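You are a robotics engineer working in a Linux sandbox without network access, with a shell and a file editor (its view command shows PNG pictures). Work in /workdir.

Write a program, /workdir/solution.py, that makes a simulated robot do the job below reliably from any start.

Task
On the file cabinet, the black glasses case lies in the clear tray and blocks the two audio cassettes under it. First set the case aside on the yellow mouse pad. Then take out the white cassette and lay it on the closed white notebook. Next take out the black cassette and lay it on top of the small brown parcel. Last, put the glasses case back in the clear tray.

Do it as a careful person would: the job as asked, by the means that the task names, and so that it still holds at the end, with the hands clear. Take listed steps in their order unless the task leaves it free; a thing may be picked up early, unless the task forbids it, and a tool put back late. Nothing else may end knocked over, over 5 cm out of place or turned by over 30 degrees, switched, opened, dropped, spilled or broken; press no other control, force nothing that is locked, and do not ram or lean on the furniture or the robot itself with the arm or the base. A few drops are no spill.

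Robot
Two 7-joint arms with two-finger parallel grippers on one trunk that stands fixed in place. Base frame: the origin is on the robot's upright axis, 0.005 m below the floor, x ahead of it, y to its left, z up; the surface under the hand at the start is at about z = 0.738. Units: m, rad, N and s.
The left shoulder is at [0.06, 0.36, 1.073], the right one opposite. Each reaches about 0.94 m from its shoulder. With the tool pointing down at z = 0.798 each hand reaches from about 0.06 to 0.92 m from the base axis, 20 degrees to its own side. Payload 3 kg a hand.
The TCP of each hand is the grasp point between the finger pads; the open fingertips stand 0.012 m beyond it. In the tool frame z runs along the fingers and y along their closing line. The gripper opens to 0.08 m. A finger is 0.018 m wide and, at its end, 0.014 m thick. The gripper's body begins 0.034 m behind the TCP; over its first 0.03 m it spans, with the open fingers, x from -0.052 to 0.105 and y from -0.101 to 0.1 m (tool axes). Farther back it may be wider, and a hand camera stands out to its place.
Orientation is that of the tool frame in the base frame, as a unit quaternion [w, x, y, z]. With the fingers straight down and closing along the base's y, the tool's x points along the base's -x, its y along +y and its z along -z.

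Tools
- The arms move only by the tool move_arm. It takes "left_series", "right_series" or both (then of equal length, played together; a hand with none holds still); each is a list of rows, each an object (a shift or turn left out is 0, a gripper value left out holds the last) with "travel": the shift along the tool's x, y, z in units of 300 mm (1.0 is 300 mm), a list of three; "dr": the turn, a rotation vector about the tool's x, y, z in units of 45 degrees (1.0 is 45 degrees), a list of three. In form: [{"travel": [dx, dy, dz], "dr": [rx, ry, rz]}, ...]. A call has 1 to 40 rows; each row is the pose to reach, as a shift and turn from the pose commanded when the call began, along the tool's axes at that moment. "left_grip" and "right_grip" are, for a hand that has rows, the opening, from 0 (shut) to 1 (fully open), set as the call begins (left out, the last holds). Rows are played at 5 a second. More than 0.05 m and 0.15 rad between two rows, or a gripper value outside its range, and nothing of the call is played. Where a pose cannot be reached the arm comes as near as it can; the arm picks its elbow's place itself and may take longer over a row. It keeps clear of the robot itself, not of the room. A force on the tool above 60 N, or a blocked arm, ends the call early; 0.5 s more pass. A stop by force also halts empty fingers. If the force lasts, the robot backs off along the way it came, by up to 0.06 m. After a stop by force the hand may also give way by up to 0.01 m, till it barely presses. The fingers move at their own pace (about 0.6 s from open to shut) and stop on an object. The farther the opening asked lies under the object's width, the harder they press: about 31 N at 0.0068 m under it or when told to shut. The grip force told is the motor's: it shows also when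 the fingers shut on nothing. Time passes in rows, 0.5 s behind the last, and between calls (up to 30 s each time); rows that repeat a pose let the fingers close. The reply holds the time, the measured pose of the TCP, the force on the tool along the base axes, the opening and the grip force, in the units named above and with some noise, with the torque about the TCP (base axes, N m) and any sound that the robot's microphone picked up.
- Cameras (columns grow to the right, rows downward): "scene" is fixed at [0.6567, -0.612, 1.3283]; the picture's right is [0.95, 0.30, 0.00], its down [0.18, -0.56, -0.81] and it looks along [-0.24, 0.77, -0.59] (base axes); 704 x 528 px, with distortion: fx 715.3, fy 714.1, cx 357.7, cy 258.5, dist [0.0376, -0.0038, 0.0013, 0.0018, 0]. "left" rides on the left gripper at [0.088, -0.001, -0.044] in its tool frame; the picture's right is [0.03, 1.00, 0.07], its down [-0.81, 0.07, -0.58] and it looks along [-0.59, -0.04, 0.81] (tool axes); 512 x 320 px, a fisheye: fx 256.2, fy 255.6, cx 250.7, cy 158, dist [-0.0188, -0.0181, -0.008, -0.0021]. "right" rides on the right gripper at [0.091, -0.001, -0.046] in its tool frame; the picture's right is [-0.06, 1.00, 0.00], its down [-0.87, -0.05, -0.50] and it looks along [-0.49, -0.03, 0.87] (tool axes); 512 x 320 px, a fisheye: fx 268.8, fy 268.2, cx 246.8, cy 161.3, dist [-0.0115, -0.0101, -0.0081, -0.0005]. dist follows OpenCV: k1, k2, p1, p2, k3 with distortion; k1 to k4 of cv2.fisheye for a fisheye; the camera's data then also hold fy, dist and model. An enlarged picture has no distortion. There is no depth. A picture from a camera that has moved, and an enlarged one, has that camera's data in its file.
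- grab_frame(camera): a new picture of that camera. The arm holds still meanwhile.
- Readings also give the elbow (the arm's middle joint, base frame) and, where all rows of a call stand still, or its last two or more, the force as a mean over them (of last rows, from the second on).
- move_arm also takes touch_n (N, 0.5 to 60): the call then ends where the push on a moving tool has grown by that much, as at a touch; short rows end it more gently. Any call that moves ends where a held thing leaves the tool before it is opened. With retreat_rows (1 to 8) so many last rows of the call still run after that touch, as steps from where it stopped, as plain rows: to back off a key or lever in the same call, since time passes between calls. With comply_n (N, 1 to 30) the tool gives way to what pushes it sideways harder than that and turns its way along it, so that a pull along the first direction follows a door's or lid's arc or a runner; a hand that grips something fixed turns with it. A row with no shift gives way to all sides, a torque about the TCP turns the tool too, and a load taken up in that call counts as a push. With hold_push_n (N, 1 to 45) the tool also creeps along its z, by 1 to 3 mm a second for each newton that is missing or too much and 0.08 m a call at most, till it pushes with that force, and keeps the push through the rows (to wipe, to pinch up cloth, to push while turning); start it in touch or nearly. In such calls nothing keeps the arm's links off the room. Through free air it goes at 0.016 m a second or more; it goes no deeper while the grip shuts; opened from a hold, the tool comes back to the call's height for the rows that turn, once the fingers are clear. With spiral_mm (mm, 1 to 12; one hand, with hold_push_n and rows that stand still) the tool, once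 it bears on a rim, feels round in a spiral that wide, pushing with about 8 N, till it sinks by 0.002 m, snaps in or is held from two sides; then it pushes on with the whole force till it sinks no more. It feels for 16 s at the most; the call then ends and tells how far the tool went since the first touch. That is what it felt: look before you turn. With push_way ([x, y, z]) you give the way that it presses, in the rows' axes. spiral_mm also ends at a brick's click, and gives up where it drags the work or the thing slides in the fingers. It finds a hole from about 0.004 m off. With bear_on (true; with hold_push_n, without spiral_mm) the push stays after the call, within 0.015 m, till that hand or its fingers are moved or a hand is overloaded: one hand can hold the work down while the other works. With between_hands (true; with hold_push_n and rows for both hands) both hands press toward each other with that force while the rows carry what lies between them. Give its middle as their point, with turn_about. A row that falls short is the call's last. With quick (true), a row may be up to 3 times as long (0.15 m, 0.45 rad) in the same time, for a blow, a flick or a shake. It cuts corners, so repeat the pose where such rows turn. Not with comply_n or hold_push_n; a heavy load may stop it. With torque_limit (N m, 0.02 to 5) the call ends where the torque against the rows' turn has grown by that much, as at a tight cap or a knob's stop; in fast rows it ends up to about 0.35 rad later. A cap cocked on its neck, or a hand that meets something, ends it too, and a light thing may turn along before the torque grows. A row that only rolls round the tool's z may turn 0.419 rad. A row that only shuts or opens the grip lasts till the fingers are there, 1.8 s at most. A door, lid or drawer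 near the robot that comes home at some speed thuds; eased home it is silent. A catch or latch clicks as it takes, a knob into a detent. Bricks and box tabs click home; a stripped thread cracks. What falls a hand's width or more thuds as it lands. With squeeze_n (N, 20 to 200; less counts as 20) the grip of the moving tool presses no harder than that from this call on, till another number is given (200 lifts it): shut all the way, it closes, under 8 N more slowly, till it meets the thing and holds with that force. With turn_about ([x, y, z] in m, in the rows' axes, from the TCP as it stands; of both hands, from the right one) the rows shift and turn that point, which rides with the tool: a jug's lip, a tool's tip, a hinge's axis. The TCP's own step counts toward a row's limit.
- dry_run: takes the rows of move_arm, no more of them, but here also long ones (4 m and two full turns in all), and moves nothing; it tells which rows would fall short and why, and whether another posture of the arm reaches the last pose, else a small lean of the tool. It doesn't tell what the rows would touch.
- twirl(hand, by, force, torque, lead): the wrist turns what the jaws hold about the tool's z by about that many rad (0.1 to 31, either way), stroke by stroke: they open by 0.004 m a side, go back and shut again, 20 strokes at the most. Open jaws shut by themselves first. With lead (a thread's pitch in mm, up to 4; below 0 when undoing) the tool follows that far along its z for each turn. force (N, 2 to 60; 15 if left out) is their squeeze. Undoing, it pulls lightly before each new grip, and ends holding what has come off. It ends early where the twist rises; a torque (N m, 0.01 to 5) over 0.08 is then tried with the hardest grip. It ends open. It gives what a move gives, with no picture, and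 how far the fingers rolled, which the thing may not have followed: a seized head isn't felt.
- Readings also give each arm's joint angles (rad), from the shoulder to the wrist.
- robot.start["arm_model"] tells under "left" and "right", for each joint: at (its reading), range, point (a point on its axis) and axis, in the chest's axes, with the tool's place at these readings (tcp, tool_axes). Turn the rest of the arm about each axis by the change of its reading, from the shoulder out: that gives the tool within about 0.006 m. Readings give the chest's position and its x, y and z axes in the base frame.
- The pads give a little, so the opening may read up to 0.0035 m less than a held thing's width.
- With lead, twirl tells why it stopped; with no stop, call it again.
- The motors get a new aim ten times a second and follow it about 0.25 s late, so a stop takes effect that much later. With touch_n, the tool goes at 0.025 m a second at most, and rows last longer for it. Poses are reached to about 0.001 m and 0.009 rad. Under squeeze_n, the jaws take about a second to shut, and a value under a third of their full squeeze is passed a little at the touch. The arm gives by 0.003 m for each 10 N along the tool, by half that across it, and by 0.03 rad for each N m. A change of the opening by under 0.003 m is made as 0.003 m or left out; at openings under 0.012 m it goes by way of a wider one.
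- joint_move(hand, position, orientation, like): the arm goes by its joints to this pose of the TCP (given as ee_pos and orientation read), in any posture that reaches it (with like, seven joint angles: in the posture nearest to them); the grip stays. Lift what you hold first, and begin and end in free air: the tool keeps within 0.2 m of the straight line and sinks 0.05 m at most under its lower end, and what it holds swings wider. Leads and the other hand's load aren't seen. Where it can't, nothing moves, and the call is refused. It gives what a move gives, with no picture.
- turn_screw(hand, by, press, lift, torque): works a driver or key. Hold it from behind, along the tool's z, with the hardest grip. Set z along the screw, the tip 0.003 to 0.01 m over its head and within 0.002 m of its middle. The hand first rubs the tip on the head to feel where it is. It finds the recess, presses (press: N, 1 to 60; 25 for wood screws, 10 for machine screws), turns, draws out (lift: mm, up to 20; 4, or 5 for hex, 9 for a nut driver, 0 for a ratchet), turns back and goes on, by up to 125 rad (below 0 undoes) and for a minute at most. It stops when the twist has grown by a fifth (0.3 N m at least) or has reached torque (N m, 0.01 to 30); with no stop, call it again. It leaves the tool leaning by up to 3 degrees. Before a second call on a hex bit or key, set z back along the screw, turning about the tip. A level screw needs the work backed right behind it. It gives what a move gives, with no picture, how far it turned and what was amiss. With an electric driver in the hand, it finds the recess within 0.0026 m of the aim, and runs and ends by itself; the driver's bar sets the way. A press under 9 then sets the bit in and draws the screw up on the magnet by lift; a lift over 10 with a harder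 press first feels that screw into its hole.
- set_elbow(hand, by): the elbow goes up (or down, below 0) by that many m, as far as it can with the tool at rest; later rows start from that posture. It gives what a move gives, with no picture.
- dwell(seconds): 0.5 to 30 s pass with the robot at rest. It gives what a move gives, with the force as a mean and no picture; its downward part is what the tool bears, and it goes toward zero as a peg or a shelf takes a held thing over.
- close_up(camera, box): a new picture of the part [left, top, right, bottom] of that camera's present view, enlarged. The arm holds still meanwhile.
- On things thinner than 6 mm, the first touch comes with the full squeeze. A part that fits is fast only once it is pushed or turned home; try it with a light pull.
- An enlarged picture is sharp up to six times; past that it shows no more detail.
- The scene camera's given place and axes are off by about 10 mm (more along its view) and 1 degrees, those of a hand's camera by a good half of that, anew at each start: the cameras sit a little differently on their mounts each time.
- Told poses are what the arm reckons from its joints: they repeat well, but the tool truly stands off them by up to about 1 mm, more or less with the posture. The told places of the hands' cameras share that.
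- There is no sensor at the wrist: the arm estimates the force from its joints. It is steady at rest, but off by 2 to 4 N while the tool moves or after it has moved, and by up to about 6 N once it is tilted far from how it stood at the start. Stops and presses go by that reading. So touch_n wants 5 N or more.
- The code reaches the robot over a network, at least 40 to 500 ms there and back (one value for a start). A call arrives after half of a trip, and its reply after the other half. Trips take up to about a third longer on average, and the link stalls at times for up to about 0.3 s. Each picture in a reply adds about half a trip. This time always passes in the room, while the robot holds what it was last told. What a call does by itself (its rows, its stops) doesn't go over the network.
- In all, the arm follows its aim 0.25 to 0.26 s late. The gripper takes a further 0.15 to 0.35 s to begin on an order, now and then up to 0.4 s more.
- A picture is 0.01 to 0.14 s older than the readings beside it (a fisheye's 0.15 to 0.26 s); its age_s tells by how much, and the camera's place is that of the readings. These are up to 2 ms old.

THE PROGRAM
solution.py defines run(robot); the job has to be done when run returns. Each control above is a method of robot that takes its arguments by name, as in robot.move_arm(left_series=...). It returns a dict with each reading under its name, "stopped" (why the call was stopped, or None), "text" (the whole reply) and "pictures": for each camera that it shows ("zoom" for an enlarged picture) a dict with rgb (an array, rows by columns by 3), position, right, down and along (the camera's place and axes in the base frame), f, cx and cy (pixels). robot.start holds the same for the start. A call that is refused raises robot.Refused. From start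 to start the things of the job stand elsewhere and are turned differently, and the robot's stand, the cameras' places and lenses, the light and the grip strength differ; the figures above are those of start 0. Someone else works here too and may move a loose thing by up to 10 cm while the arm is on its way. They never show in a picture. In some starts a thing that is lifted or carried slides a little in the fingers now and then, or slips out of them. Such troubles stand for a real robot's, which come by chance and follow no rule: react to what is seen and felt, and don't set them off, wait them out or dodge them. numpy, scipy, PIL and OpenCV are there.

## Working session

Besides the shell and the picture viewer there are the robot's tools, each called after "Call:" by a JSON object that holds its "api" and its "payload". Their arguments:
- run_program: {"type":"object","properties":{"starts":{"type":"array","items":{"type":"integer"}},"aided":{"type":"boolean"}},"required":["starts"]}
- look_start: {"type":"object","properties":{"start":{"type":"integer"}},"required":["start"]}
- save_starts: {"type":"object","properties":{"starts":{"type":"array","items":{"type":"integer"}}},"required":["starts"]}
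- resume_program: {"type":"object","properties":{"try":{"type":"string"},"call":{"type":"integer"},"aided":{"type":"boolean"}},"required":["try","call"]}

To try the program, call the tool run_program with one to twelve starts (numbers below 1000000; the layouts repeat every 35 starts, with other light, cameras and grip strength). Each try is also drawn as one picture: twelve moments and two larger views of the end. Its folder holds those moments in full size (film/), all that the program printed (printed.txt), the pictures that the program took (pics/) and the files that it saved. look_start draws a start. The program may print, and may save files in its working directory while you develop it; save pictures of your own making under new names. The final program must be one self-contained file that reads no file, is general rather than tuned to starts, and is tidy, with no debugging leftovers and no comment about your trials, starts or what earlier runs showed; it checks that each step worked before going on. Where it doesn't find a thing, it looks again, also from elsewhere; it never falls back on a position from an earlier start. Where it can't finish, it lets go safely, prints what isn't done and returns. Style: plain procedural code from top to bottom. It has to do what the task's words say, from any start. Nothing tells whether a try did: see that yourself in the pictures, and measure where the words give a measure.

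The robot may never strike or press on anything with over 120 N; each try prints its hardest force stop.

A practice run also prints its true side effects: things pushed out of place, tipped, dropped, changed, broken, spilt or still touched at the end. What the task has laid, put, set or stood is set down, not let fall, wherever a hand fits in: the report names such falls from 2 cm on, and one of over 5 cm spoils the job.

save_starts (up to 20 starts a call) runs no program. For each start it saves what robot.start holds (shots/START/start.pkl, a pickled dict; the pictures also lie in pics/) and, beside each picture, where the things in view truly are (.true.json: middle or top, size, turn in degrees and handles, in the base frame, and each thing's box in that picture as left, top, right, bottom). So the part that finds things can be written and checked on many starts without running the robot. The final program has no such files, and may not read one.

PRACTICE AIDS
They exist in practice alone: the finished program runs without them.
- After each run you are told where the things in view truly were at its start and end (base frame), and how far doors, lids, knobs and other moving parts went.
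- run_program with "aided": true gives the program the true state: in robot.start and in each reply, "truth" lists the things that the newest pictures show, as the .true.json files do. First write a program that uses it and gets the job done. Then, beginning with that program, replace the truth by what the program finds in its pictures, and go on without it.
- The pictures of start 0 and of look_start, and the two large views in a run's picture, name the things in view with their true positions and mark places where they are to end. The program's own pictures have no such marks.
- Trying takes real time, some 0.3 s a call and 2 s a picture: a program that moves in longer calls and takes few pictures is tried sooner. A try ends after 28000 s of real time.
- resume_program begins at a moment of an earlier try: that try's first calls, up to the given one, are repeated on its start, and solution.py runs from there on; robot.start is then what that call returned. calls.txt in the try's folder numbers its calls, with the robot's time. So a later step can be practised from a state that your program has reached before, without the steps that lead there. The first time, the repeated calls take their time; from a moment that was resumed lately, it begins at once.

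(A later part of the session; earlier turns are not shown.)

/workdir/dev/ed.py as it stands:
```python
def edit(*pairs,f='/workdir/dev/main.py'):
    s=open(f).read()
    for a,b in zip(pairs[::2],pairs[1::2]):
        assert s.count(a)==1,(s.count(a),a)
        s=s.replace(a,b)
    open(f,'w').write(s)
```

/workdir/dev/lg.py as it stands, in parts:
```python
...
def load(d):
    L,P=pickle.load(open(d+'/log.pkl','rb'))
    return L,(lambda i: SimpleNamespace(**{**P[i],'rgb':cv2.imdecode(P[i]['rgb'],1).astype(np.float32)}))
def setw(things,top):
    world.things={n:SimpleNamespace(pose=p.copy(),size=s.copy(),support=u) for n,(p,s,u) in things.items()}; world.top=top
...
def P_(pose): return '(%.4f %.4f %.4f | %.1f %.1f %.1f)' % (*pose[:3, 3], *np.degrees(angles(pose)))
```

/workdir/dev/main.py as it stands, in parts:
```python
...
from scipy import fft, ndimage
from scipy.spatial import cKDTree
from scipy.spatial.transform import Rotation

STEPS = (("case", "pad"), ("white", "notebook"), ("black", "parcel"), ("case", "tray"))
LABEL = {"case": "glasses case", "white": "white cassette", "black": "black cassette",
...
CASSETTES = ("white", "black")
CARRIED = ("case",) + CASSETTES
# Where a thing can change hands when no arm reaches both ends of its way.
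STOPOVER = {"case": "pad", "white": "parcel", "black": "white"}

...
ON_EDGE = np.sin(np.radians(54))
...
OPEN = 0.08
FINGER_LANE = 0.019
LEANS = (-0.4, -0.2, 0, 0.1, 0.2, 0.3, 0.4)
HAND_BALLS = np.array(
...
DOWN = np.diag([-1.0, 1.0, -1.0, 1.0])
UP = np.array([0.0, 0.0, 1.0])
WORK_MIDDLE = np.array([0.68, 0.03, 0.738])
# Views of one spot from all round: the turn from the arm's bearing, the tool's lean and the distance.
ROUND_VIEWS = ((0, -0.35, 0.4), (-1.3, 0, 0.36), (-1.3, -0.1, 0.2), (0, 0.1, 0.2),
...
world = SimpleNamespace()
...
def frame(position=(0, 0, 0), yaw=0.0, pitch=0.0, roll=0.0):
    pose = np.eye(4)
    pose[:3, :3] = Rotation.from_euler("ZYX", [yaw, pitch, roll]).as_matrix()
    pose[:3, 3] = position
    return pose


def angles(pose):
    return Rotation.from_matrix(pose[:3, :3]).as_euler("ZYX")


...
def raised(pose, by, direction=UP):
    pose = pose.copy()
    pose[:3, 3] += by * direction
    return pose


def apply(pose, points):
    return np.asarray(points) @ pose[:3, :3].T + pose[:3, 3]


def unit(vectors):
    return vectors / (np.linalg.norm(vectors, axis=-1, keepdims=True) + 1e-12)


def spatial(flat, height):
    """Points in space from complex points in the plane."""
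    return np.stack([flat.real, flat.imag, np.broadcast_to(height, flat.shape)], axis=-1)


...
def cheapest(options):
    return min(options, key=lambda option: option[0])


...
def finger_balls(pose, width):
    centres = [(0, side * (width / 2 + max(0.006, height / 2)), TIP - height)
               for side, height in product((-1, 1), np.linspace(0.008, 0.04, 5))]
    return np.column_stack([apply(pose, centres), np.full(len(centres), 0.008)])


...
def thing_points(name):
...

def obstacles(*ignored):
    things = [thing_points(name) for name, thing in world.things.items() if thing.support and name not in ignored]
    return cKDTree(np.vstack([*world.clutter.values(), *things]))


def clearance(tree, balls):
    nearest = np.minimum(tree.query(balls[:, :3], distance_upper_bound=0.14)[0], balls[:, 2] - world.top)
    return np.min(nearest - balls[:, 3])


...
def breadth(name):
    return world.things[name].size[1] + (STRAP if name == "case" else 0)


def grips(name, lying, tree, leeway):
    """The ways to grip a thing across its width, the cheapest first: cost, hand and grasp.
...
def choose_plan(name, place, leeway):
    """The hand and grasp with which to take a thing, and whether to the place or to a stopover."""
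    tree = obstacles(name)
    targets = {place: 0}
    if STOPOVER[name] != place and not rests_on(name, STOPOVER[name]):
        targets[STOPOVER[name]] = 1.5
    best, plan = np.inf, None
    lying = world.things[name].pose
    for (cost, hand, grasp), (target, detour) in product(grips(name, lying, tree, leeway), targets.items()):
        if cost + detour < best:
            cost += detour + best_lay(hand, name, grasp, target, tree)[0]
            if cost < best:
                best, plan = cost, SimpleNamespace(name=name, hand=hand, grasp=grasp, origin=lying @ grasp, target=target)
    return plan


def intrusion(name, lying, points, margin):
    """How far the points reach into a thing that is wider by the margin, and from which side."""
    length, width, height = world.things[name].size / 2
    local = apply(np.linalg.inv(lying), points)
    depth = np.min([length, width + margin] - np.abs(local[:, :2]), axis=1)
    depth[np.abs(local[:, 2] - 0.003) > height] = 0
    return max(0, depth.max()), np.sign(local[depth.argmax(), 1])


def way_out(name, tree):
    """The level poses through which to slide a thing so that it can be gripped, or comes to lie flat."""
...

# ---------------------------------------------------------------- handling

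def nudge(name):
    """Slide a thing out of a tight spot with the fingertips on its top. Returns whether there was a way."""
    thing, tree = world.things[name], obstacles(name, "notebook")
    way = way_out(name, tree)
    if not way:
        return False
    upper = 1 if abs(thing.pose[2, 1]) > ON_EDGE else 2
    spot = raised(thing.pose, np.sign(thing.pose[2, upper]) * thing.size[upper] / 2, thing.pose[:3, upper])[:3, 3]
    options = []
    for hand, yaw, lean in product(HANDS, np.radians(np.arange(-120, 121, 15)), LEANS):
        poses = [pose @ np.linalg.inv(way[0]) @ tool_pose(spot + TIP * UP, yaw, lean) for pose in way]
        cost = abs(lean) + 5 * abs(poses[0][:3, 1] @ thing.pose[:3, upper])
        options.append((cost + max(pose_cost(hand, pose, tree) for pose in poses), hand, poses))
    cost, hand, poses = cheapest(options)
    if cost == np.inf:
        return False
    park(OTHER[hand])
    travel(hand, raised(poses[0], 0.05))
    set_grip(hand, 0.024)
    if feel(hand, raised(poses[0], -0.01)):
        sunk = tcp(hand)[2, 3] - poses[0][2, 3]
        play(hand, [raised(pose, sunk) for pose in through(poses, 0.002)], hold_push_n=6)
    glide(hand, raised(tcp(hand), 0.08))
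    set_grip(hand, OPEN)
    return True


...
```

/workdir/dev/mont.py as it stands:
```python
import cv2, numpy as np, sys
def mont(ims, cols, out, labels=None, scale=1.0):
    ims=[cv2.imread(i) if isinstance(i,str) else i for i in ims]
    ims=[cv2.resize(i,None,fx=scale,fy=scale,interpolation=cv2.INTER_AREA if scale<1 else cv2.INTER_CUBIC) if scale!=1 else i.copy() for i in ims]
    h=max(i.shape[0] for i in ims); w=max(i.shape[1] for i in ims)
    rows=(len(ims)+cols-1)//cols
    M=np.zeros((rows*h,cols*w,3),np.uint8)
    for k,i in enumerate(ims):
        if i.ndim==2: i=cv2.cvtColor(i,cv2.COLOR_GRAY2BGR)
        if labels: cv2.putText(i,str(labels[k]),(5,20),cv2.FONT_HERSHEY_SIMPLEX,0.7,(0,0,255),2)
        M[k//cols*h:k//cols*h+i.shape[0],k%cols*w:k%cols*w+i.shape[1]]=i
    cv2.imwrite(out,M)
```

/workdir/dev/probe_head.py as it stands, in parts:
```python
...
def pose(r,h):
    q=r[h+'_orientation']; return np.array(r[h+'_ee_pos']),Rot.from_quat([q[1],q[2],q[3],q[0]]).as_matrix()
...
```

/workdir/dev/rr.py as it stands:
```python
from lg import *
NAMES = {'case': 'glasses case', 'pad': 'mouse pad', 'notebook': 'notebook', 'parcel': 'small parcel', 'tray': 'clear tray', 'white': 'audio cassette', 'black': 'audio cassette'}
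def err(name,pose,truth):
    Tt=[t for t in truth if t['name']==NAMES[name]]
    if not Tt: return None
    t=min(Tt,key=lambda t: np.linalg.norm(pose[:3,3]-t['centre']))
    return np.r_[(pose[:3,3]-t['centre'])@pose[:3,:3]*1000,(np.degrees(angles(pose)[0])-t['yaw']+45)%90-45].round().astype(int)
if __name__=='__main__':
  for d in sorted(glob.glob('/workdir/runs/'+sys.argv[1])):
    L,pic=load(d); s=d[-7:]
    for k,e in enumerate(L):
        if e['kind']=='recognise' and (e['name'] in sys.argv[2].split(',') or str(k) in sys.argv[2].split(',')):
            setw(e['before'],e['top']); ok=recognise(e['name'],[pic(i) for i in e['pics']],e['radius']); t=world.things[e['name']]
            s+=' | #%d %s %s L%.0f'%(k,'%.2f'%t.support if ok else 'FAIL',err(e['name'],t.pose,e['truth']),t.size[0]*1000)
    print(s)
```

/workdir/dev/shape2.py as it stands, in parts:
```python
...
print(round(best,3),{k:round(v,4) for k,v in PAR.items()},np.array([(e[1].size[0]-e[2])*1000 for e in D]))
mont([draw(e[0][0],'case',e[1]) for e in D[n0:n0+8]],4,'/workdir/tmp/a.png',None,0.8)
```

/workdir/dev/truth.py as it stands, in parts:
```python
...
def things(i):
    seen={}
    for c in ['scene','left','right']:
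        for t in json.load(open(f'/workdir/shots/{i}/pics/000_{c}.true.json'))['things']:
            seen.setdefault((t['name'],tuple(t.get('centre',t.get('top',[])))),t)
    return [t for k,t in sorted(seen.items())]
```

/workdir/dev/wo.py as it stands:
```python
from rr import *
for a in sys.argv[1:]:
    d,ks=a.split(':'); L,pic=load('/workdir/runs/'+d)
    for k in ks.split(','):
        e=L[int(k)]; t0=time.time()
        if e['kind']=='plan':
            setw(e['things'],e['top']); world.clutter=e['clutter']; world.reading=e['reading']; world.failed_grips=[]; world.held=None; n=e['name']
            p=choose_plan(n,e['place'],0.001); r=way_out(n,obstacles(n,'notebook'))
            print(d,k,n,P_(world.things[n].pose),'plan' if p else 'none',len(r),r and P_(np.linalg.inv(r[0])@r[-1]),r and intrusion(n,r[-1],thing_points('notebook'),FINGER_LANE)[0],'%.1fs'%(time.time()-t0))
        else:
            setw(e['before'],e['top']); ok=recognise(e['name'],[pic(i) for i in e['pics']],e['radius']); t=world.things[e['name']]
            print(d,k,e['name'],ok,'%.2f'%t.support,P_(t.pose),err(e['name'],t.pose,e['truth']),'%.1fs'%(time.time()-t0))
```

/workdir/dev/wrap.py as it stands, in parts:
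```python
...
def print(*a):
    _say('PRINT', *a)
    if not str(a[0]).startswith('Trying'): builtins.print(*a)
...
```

View /workdir/start0/pics/000_scene.png

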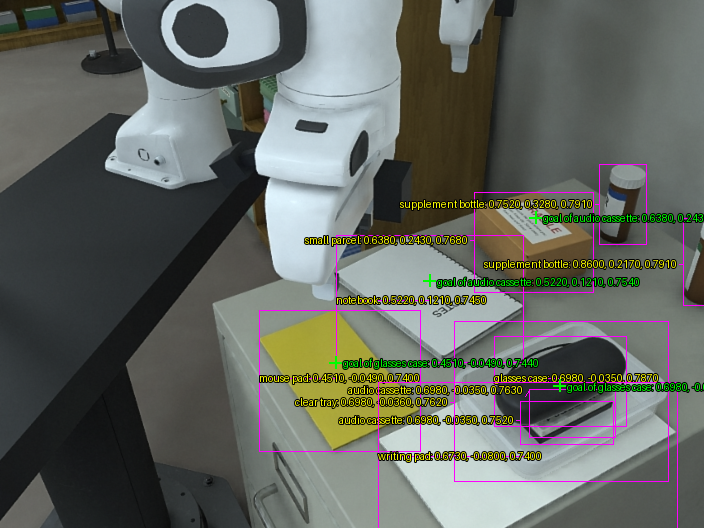

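```bash
cd /workdir/dev && grep -n "choose_plan(name, place, 0\|tip_over(name, place) or" main.py; cat lg.py; cat > tv.py <<'E'
from rr import *
def top(n,r):
    im=np.full((500,500,3),255,np.uint8); c=world.things[n].pose; M=np.linalg.inv(frame(c[:3,3],angles(c)[0]))
    px=lambda P:(250+apply(M,P)[...,:2]*[1,-1]*1250).astype(np.int32)
    for k,col in (('tray',(255,0,0)),('notebook',(0,160,0)),('parcel',(0,100,200)),('pad',(0,220,220)),('case',(0,0,0)),('white',(150,150,150)),('black',(60,60,60))):
        if world.things[k].support and k!=n:
            for p in px(thing_points(k)): cv2.circle(im,tuple(map(int,p)),1,col,-1)
    for p in px(np.vstack(list(world.clutter.values()))): cv2.circle(im,tuple(map(int,p)),1,(255,0,255),-1)
    box=np.array([[1,1,0],[1,-1,0],[-1,-1,0],[-1,1,0]])*world.things[n].size/2
    cv2.polylines(im,[px(apply(c,box))],True,(0,0,0),2)
    for q in r[1:]: cv2.polylines(im,[px(apply(q,box))],True,(0,0,255),1)
    return im
ims=[]
for a in sys.argv[1:]:
    d,ks=a.split(':'); L,pic=load('/workdir/runs/'+d)
    for k in ks.split(','):
        e=L[int(k)]; t0=time.time()
        setw(e['things'],e['top']); world.clutter=e['clutter']; world.reading=e['reading']; world.failed_grips=[]; world.held=None; n=e['name']
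        p=choose_plan(n,e['place'],0.001); r=way_out(n,obstacles(n,'notebook'))
        print(d,k,n,P_(world.things[n].pose),'top %.4f'%world.top,'plan' if p else 'none',len(r),r and P_(np.linalg.inv(r[0])@r[-1]),'%.1fs'%(time.time()-t0))
        im=top(n,r); cv2.putText(im,d[4:]+'#'+k,(5,20),0,0.6,(0,0,0),2); ims.append(im)
while len(ims)%3: ims.append(ims[0]*0)
cv2.imwrite('/workdir/tmp/a.png',np.vstack([np.hstack(ims[i:i+3]) for i in range(0,len(ims),3)]))
E
python tv.py 016_start44:49 016_start47:39 016_start42:43,100 016_start43:84 016_start50:47
```

```text
1015:        laid, plan = False, choose_plan(name, place, 0.001)
1017:            if not (plan or tip_over(name, place) or nudge(name)):
1019:                plan = choose_plan(name, place, 0.005)
import pickle,glob,sys,time
sys.path.insert(0,'/workdir/dev')
from mont import mont
exec(open('/workdir/dev/main.py').read())
np.set_printoptions(precision=1,suppress=True,linewidth=170)
def load(d):
    L,P=pickle.load(open(d+'/log.pkl','rb'))
    return L,(lambda i: SimpleNamespace(**{**P[i],'rgb':cv2.imdecode(P[i]['rgb'],1).astype(np.float32)}))
def setw(things,top):
    world.things={n:SimpleNamespace(pose=p.copy(),size=s.copy(),support=u) for n,(p,s,u) in things.items()}; world.top=top
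def bgr(p): return p.rgb[...,::-1].astype(np.uint8).copy()
def draw(p,name,t,im=None,col=(0,255,0)):
    im=bgr(p) if im is None else im; X=outline(name,t.size,t.pose,p)[0]
    for u,s in zip(project(p,X),in_sight(p,X)): cv2.circle(im,tuple(np.clip(u,-999,999).round().astype(int)),1,col if s else (0,0,255),-1)
    return im
def T(v): return SimpleNamespace(pose=v[0],size=v[1],support=v[2])
def P_(pose): return '(%.4f %.4f %.4f | %.1f %.1f %.1f)' % (*pose[:3, 3], *np.degrees(angles(pose)))
016_start44 49 white (0.6646 0.0530 0.7428 | -131.1 -1.9 -14.2) top 0.7280 none 8 (-0.0000 -0.0050 0.0000 | -0.0 0.0 0.0) 1.1s
016_start47 39 white (0.7080 -0.0149 0.7419 | -128.5 -0.2 3.3) top 0.7361 none 10 (-0.0050 0.0087 0.0000 | 0.0 0.0 0.0) 4.8s
016_start42 43 white (0.6638 -0.0267 0.7353 | -133.2 -0.4 -0.2) top 0.7296 none 10 (0.0600 0.0000 0.0000 | 0.0 0.0 0.0) 5.7s
016_start42 100 black (0.7238 -0.0136 0.7351 | -128.0 -0.5 0.2) top 0.7296 none 10 (-0.0087 -0.0050 0.0000 | 57.3 0.0 0.0) 10.2s
016_start43 84 black (0.7490 0.0050 0.7349 | -135.3 -0.7 3.9) top 0.7271 none 10 (0.0050 0.0087 0.0000 | 0.0 0.0 0.0) 5.9s
016_start50 47 white (0.6898 -0.1101 0.7455 | -138.3 -0.2 3.5) top 0.7394 none 10 (-0.0050 0.0087 0.0000 | 0.0 0.0 0.0) 3.9s
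```

View /workdir/tmp/a.png

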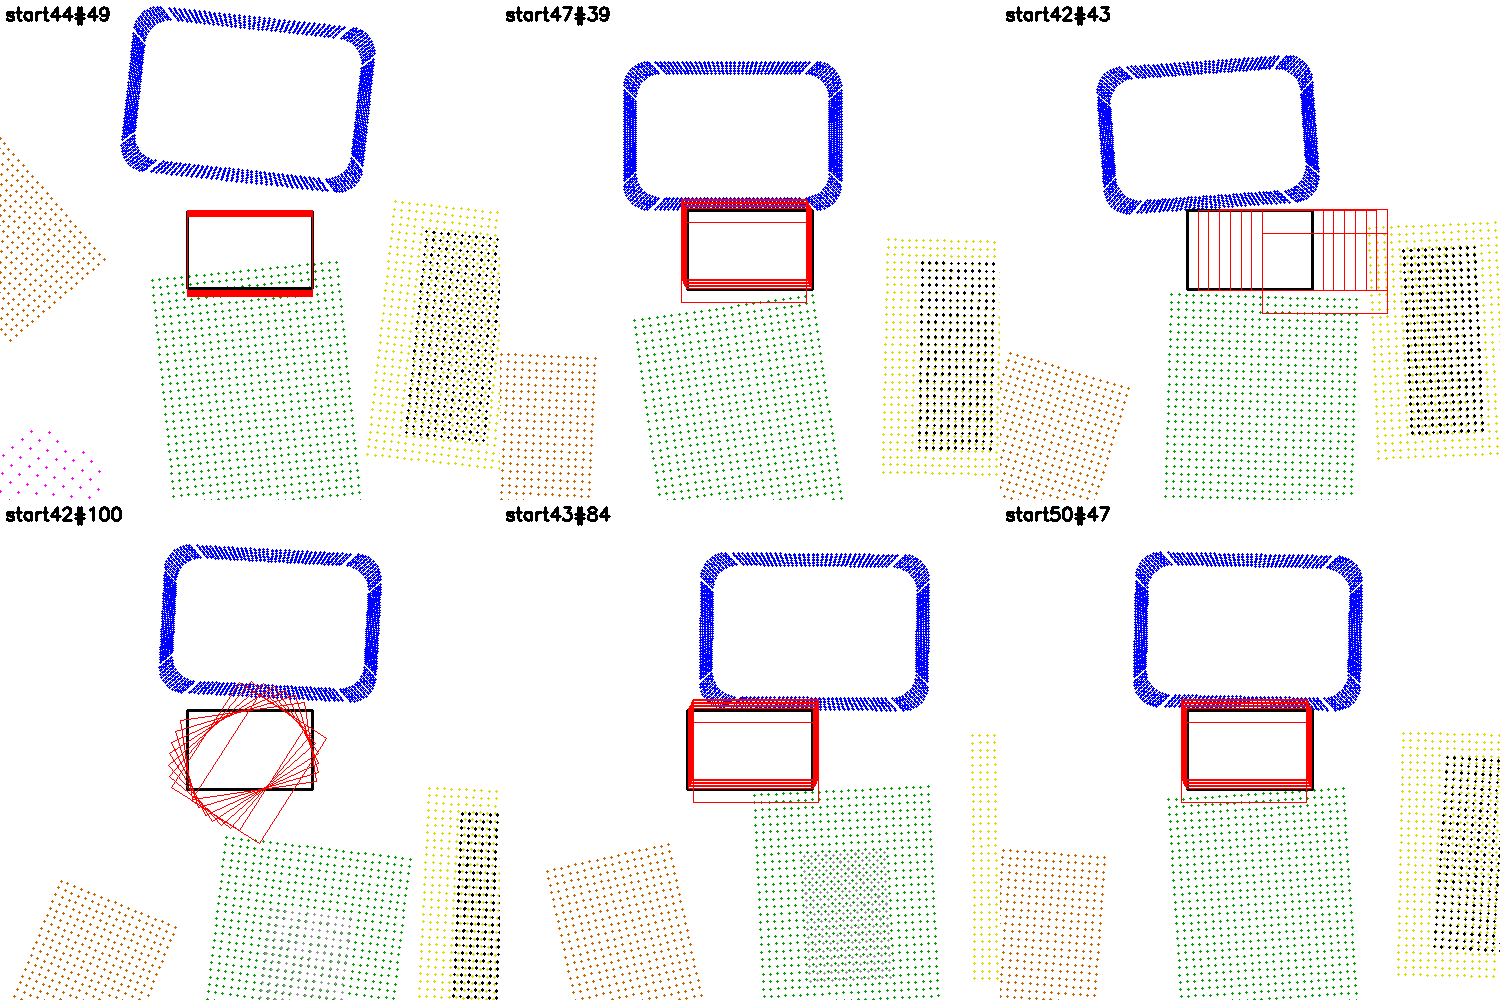

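```bash
cd /workdir/dev && cp main.py main_v3.py && python - <<'E'
import re
from ed import edit
s=open('main.py').read()
a=s.index('def intrusion('); b=s.index('# ---------------------------------------------------------------- handling')
new='''def intrusion(name, lying, points):
    """How far the points reach into a thing from its sides."""
    half = world.things[name].size / 2
    local = np.abs(apply(np.linalg.inv(raised(lying, 0.002)), points))
    return np.min(half[:2] - local[local[:, 2] < half[2], :2], axis=1).max(initial=0)


def lies_over(places, pose):
    """Whether a pose is well within the area that the places span."""
    hull = ConvexHull(np.vstack([apply(world.things[place].pose, CORNERS * world.things[place].size)[:, :2]
                                 for place in places]))
    return np.all(hull.equations @ [*pose[:2, 3], 1] < -0.02)


def way_out(name, tree):
    """The level poses through which to slide a thing so that it can be gripped, or comes to lie flat."""
    thing = world.things[name]
    middle, normal = thing.pose[:3, 3], thing.pose[:3, 2]
    rise = np.abs(thing.pose[2, :2]) @ thing.size[:2] / 2
    level = frame(middle + rise * UP, angles(thing.pose)[0])
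    if abs(thing.pose[2, 1]) > ON_EDGE:
        prop = apply(np.linalg.inv(level), tree.data[tree.query_ball_point(level[:3, 3], 0.1)])
        return [level, level @ frame([-0.04 * np.sign(prop[prop[:, 2] > -0.03, 0].sum()), 0, 0])]
    if normal[2] < 0.94:
        return [level, raised(level, 0.035, unit(normal * [1, 1, 0]))]
    near = tree.data[np.abs(tree.data[:, 2] - middle[2]) < rise + thing.size[2]]
    lengths = (0.005, 0.01, 0.015, 0.022, 0.03, 0.045, 0.06, 0.08, 0.1, 0.125, 0.15)
    shifts = np.r_[0, np.outer(lengths, np.exp(1j * np.arange(24) * np.pi / 12)).ravel()]
    moves = [(10 * abs(shift) + 0.8 * abs(turn), shift, turn) for shift, turn in product(shifts, np.linspace(-1.5, 1.5, 7))]
    best, way = np.inf, []
    for effort, shift, turn in sorted(moves, key=lambda move: move[0])[1:]:
        if effort >= best:
            break
        poses = [level @ frame(spatial(share * shift, 0), share * turn) for share in np.linspace(0, 1, 8)]
        end = poses[-1] if lies_over(["notebook"], poses[-1]) else raised(poses[-1], -2 * rise)
        push = max(intrusion(name, pose, near) for pose in poses + [end])
        if push < 0.015 and lies_over(PLACES, end):
            for cost, _, _ in grips(name, end, tree, 0.001)[:1]:
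                best, way = cheapest([(best, way), (effort + cost + 60 * push, poses)])
    return way


'''
open('main.py','w').write(s[:a]+new+s[b:])
edit("from scipy.spatial import cKDTree","from scipy.spatial import ConvexHull, cKDTree",
'CARRIED = ("case",) + CASSETTES\n','CARRIED = ("case",) + CASSETTES\nPLACES = ("pad", "notebook", "parcel", "tray")\n',
"FINGER_LANE = 0.019\n","",
"UP = np.array([0.0, 0.0, 1.0])\n","UP = np.array([0.0, 0.0, 1.0])\nCORNERS = np.array(list(product((-0.5, 0.5), (-0.5, 0.5), [0])))\n",
'obstacles(name, "notebook")','obstacles(name)',
"def obstacles(*ignored):","def obstacles(ignored=None):","name not in ignored]","name != ignored]")
E
sed -i "s/obstacles(n,'notebook')/obstacles(n)/" tv.py wo.py
python tv.py 016_start44:49 016_start47:39 016_start42:43,100 016_start43:84 016_start50:47; grep -h "PLAN.*\(white\|black\)" ../runs/011*/trace.txt | grep -o "finger [-0-9.]*" | sort -k2 -n | head -8
```

```text
016_start44 49 white (0.6646 0.0530 0.7428 | -131.1 -1.9 -14.2) top 0.7280 none 8 (-0.0116 -0.0435 0.0000 | -0.0 0.0 0.0) 1.8s
016_start47 39 white (0.7080 -0.0149 0.7419 | -128.5 -0.2 3.3) top 0.7361 none 8 (0.0000 0.0100 0.0000 | 0.0 0.0 0.0) 20.1s
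016_start42 43 white (0.6638 -0.0267 0.7353 | -133.2 -0.4 -0.2) top 0.7296 none 8 (0.0000 0.0150 0.0000 | 0.0 0.0 0.0) 14.5s
016_start42 100 black (0.7238 -0.0136 0.7351 | -128.0 -0.5 0.2) top 0.7296 none 8 (-0.0106 -0.0106 0.0000 | 57.3 0.0 0.0) 34.5s
016_start43 84 black (0.7490 0.0050 0.7349 | -135.3 -0.7 3.9) top 0.7271 none 8 (-0.0435 -0.0116 0.0000 | 28.6 0.0 0.0) 10.6s
016_start50 47 white (0.6898 -0.1101 0.7455 | -138.3 -0.2 3.5) top 0.7394 none 8 (-0.0075 0.0130 0.0000 | 0.0 0.0 0.0) 8.3s
finger -0.0048
finger -0.0044
finger -0.0044
finger -0.0044
finger -0.0042
finger -0.0042
finger -0.0041
finger -0.0040
```

View /workdir/tmp/a.png

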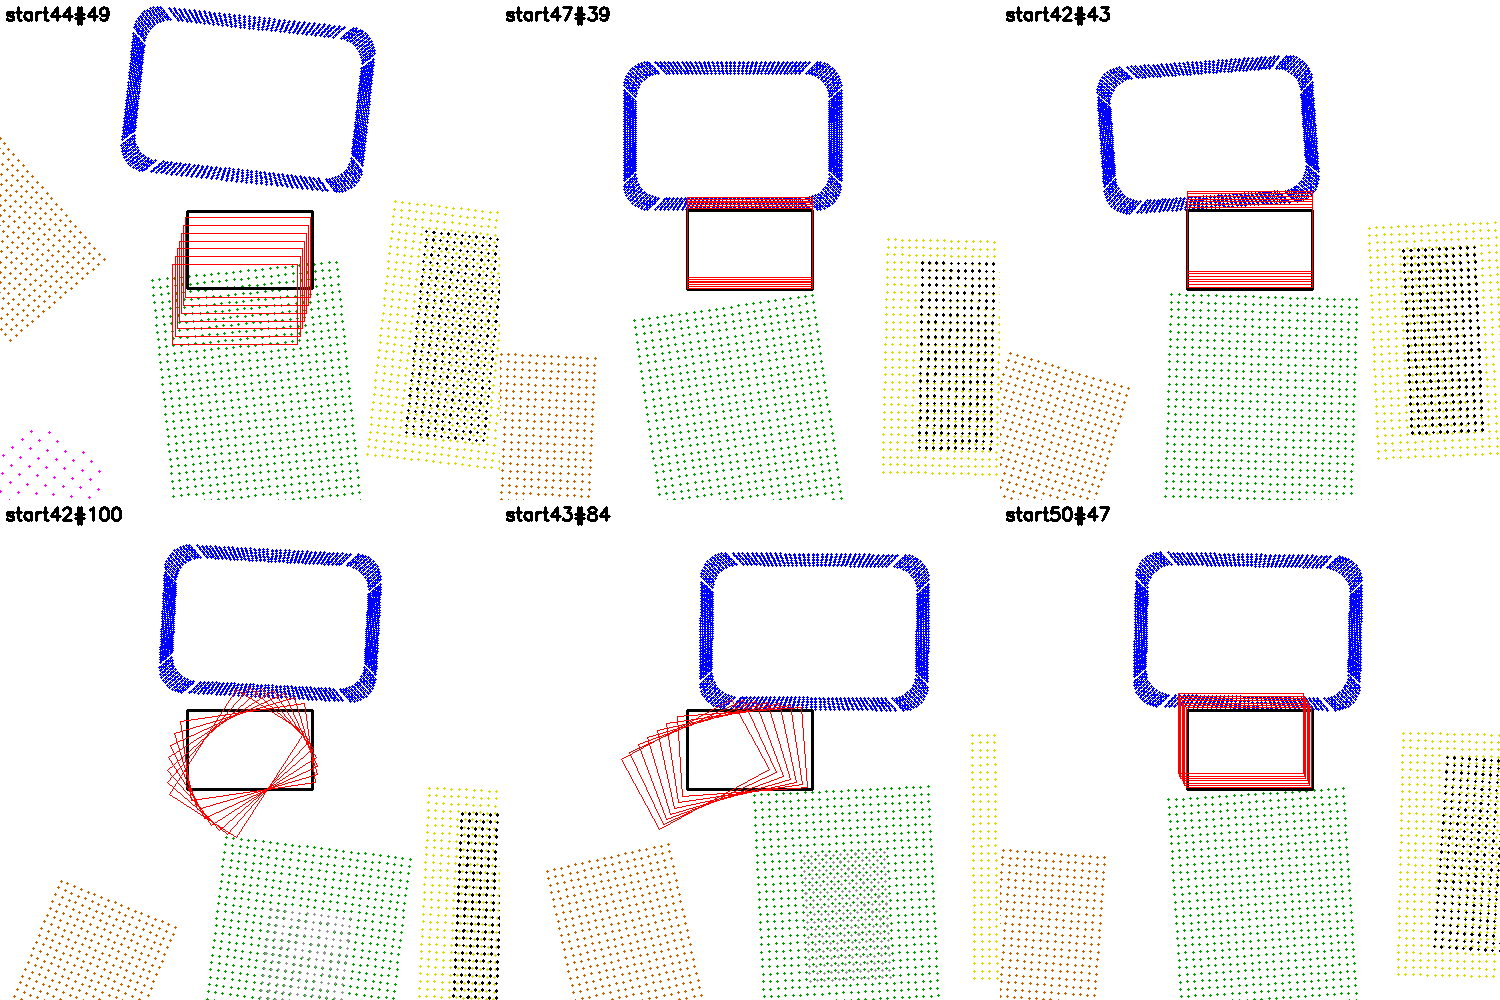

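```bash
cd /workdir/dev && python - <<'E'
from ed import edit
edit('''        poses = [level @ frame(spatial(share * shift, 0), share * turn) for share in np.linspace(0, 1, 8)]
        end = poses[-1] if lies_over(["notebook"], poses[-1]) else raised(poses[-1], -2 * rise)
        push = max(intrusion(name, pose, near) for pose in poses + [end])
''','''        end = level @ frame(spatial(shift, 0), turn)
        end = end if lies_over(["notebook"], end) else raised(end, -2 * rise)
        if intrusion(name, end, near) > 0.002:
            continue
        poses = [level @ frame(spatial(share * shift, 0), share * turn) for share in np.linspace(0, 1, 8)]
        push = max(intrusion(name, pose, near) for pose in poses)
''')
E
python tv.py 016_start44:49 016_start47:39 016_start42:43,100 016_start43:84 016_start50:47
cat > pl.py <<'E'
from rr import *
for d in sorted(glob.glob('/workdir/runs/'+sys.argv[1])):
    L,pic=load(d); s=d[-7:]
    for k,e in enumerate(L):
        if e['kind']=='plan':
            setw(e['things'],e['top']); world.clutter=e['clutter']; world.reading=e['reading']; world.failed_grips=[]; world.held=None; n=e['name']
            p=choose_plan(n,e['place'],0.001)
            s+=' | #%d %s %s'%(k,n,'%.1f'%(1000*clearance(obstacles(n),finger_balls(p.origin,breadth(n)+0.003))) if p else 'NONE')
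    print(s)
E
python pl.py '011*'
```

```text
016_start44 49 white (0.6646 0.0530 0.7428 | -131.1 -1.9 -14.2) top 0.7280 none 8 (-0.0116 -0.0435 0.0000 | -0.0 0.0 0.0) 0.8s
016_start47 39 white (0.7080 -0.0149 0.7419 | -128.5 -0.2 3.3) top 0.7361 none 8 (0.0000 0.0100 0.0000 | 0.0 0.0 0.0) 1.8s
016_start42 43 white (0.6638 -0.0267 0.7353 | -133.2 -0.4 -0.2) top 0.7296 none 8 (0.0435 0.0116 0.0000 | 0.0 0.0 0.0) 1.2s
016_start42 100 black (0.7238 -0.0136 0.7351 | -128.0 -0.5 0.2) top 0.7296 none 8 (-0.0106 -0.0106 0.0000 | 57.3 0.0 0.0) 13.9s
016_start43 84 black (0.7490 0.0050 0.7349 | -135.3 -0.7 3.9) top 0.7271 none 8 (-0.0435 -0.0116 0.0000 | 28.6 0.0 0.0) 1.7s
016_start50 47 white (0.6898 -0.1101 0.7455 | -138.3 -0.2 3.5) top 0.7394 none 8 (0.0000 0.0100 0.0000 | 0.0 0.0 0.0) 1.5s
start35 | #12 case 8.6 | #22 white 8.4 | #32 black 3.1 | #36 black 4.4 | #46 case 9.5
start39 | #12 case 10.1 | #22 white 10.6 | #32 black 5.9 | #42 case 11.6
start42 | #12 case 6.3 | #22 white 2.5 | #26 white 0.2 | #30 white -0.6 | #34 white -0.8 | #38 white -0.9 | #42 white -1.0 | #46 white -0.9 | #50 white -0.9 | #54 white -0.3 | #58 white -0.3 | #62 white 0.4 | #66 white 1.1
start43 | #12 case 7.9 | #22 white 7.5 | #32 black 3.4 | #40 black 2.5 | #47 black 3.8 | #57 case 9.8
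start44 | #12 case 10.2 | #22 white 10.8 | #32 black 5.5 | #42 case 11.1 | #46 case 10.2 | #50 case 11.7 | #54 case 11.9 | #58 case 11.9 | #62 case 11.7 | #66 case 11.7 | #70 case 11.9 | #74 case 11.9 | #78 case 11.7 | #82 case 10.0 | #86 case 9.7
start45 | #12 case 9.0 | #22 white 8.9 | #32 black 4.1 | #39 black 5.4 | #49 case 10.9
start46 | #12 case 11.9 | #22 white 6.1 | #32 black 1.2 | #42 case 9.5 | #48 case 9.1
start47 | #12 case 7.4 | #22 white -0.0 | #32 black NONE | #36 black NONE | #40 black NONE | #43 black NONE | #46 black NONE | #49 black NONE | #52 black NONE | #55 black NONE | #58 black NONE | #61 black NONE | #64 black NONE | #67 black NONE
start48 | #12 case 9.9 | #22 white 8.4 | #26 white 4.7 | #30 white 2.5 | #40 black 2.0 | #47 black 6.3 | #57 case 9.3
start50 | #12 case 8.7 | #22 white 7.9 | #32 black 3.0 | #36 black 0.9 | #40 black 0.5 | #44 black 0.7 | #48 black 0.6 | #52 black 0.6 | #56 black 0.5 | #60 black 0.4 | #64 black 0.8 | #68 black 0.7 | #72 black 0.6 | #76 black 0.8
start54 | #12 case 8.4 | #22 white 8.7 | #32 black 3.6 | #42 case 10.4
_start6 | #12 case 11.2 | #22 white 6.4 | #32 black 2.1 | #38 black 6.9 | #48 case 10.2
```

View /workdir/tmp/a.png

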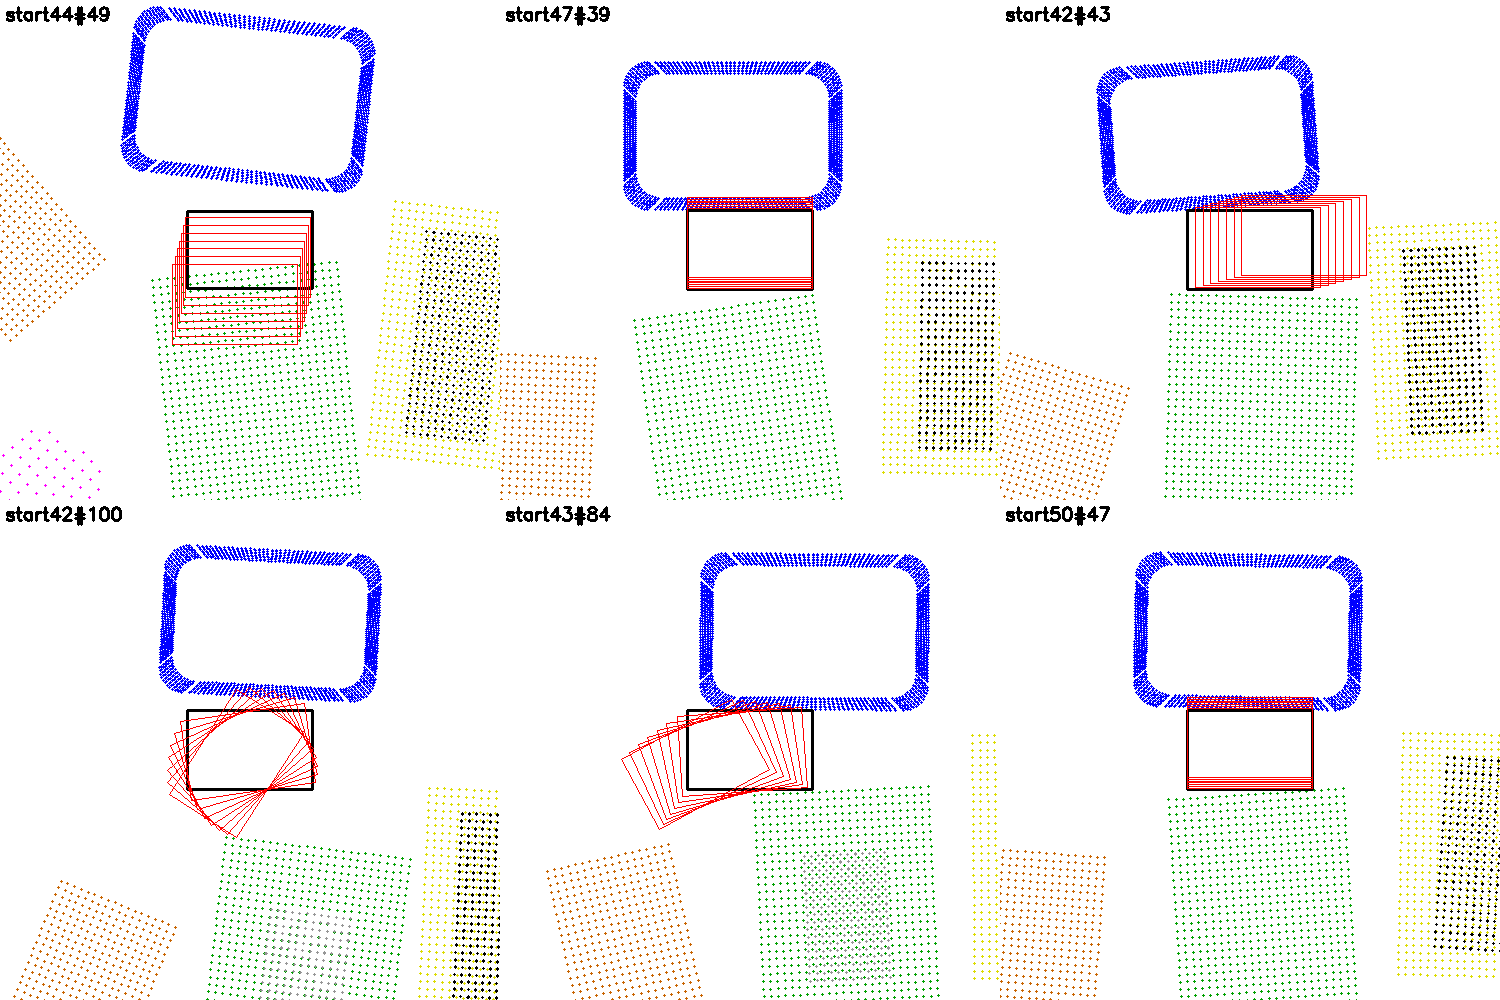

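```bash
cd /workdir/dev && python - <<'E'
from ed import edit
edit('''        room = clearance(tree, finger_balls(pose, breadth(name) + 0.003))
''','''        room = clearance(tree, np.vstack([finger_balls(pose, breadth(name) + play) for play in (0.003, -0.02)]))
'''.replace('play','extra'))
E
python tv.py 016_start44:49 016_start47:39 016_start42:43,100 016_start43:84 016_start50:47
```

```text
016_start44 49 white (0.6646 0.0530 0.7428 | -131.1 -1.9 -14.2) top 0.7280 none 8 (-0.0116 -0.0435 0.0000 | -0.0 0.0 0.0) 0.8s
016_start47 39 white (0.7080 -0.0149 0.7419 | -128.5 -0.2 3.3) top 0.7361 none 8 (0.0600 0.0000 0.0000 | 0.0 0.0 0.0) 1.5s
016_start42 43 white (0.6638 -0.0267 0.7353 | -133.2 -0.4 -0.2) top 0.7296 none 8 (0.0435 0.0116 0.0000 | 0.0 0.0 0.0) 1.2s
016_start42 100 black (0.7238 -0.0136 0.7351 | -128.0 -0.5 0.2) top 0.7296 none 8 (-0.0106 -0.0106 0.0000 | 57.3 0.0 0.0) 14.5s
016_start43 84 black (0.7490 0.0050 0.7349 | -135.3 -0.7 3.9) top 0.7271 none 8 (-0.0435 -0.0116 0.0000 | 28.6 0.0 0.0) 1.7s
016_start50 47 white (0.6898 -0.1101 0.7455 | -138.3 -0.2 3.5) top 0.7394 none 8 (-0.1250 0.0000 0.0000 | 28.6 0.0 0.0) 1.6s
```

View /workdir/tmp/a.png

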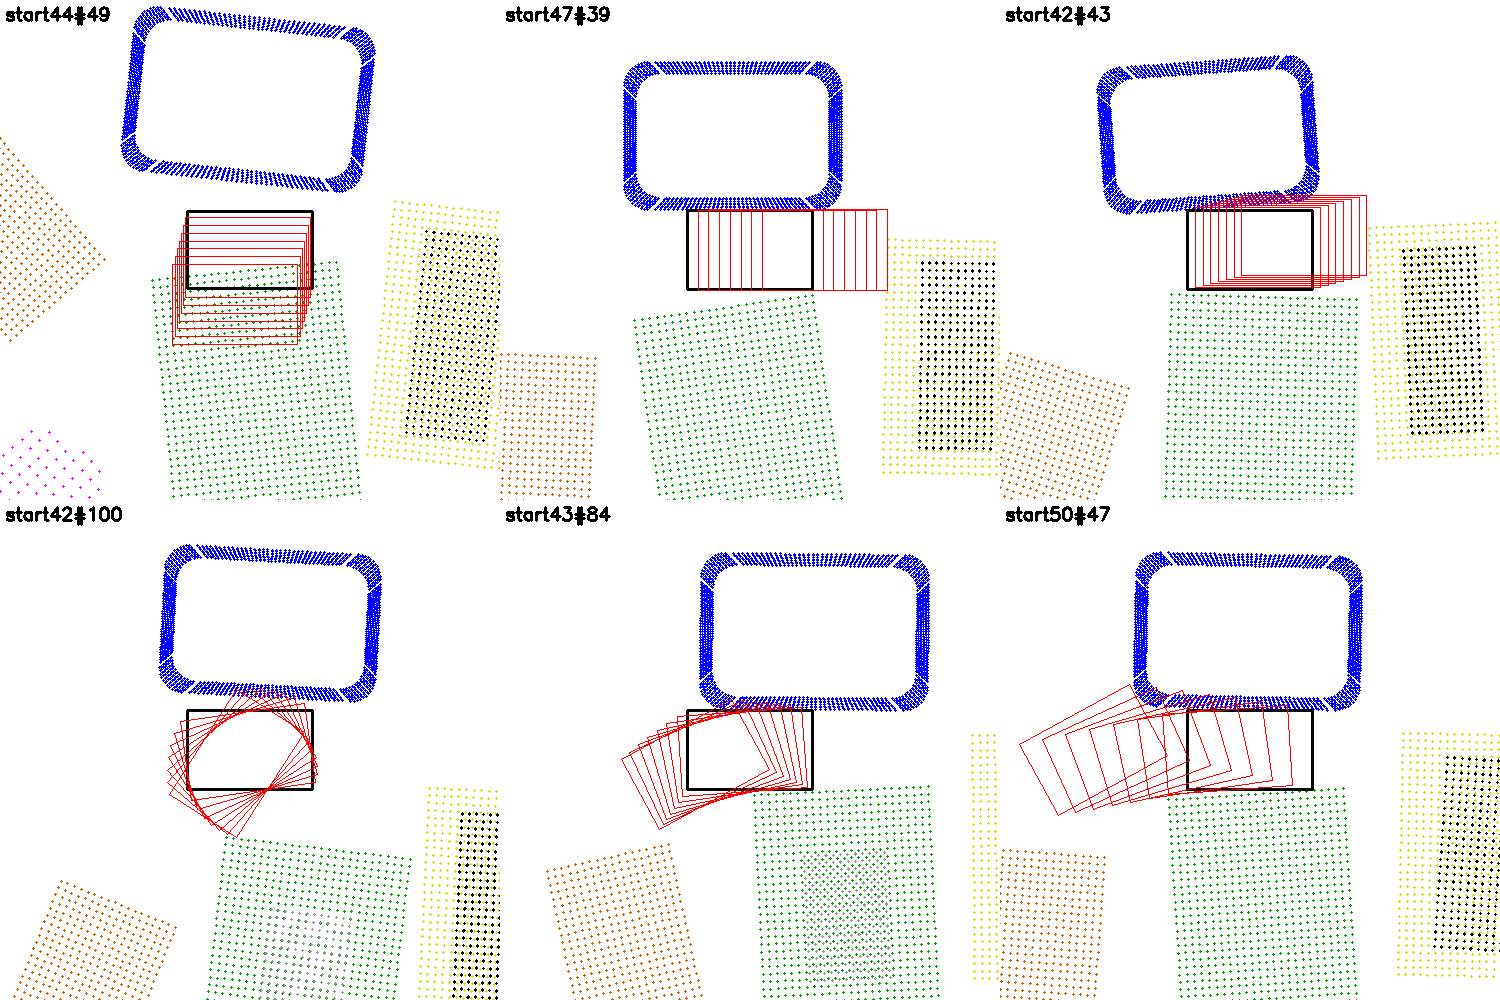

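```bash
cd /workdir/dev && (cat main.py wrap.py drop.py; echo SEED=0) > ../solution.py && python -c "import ast;ast.parse(open('../solution.py').read())"
```

```text
(no output)
```

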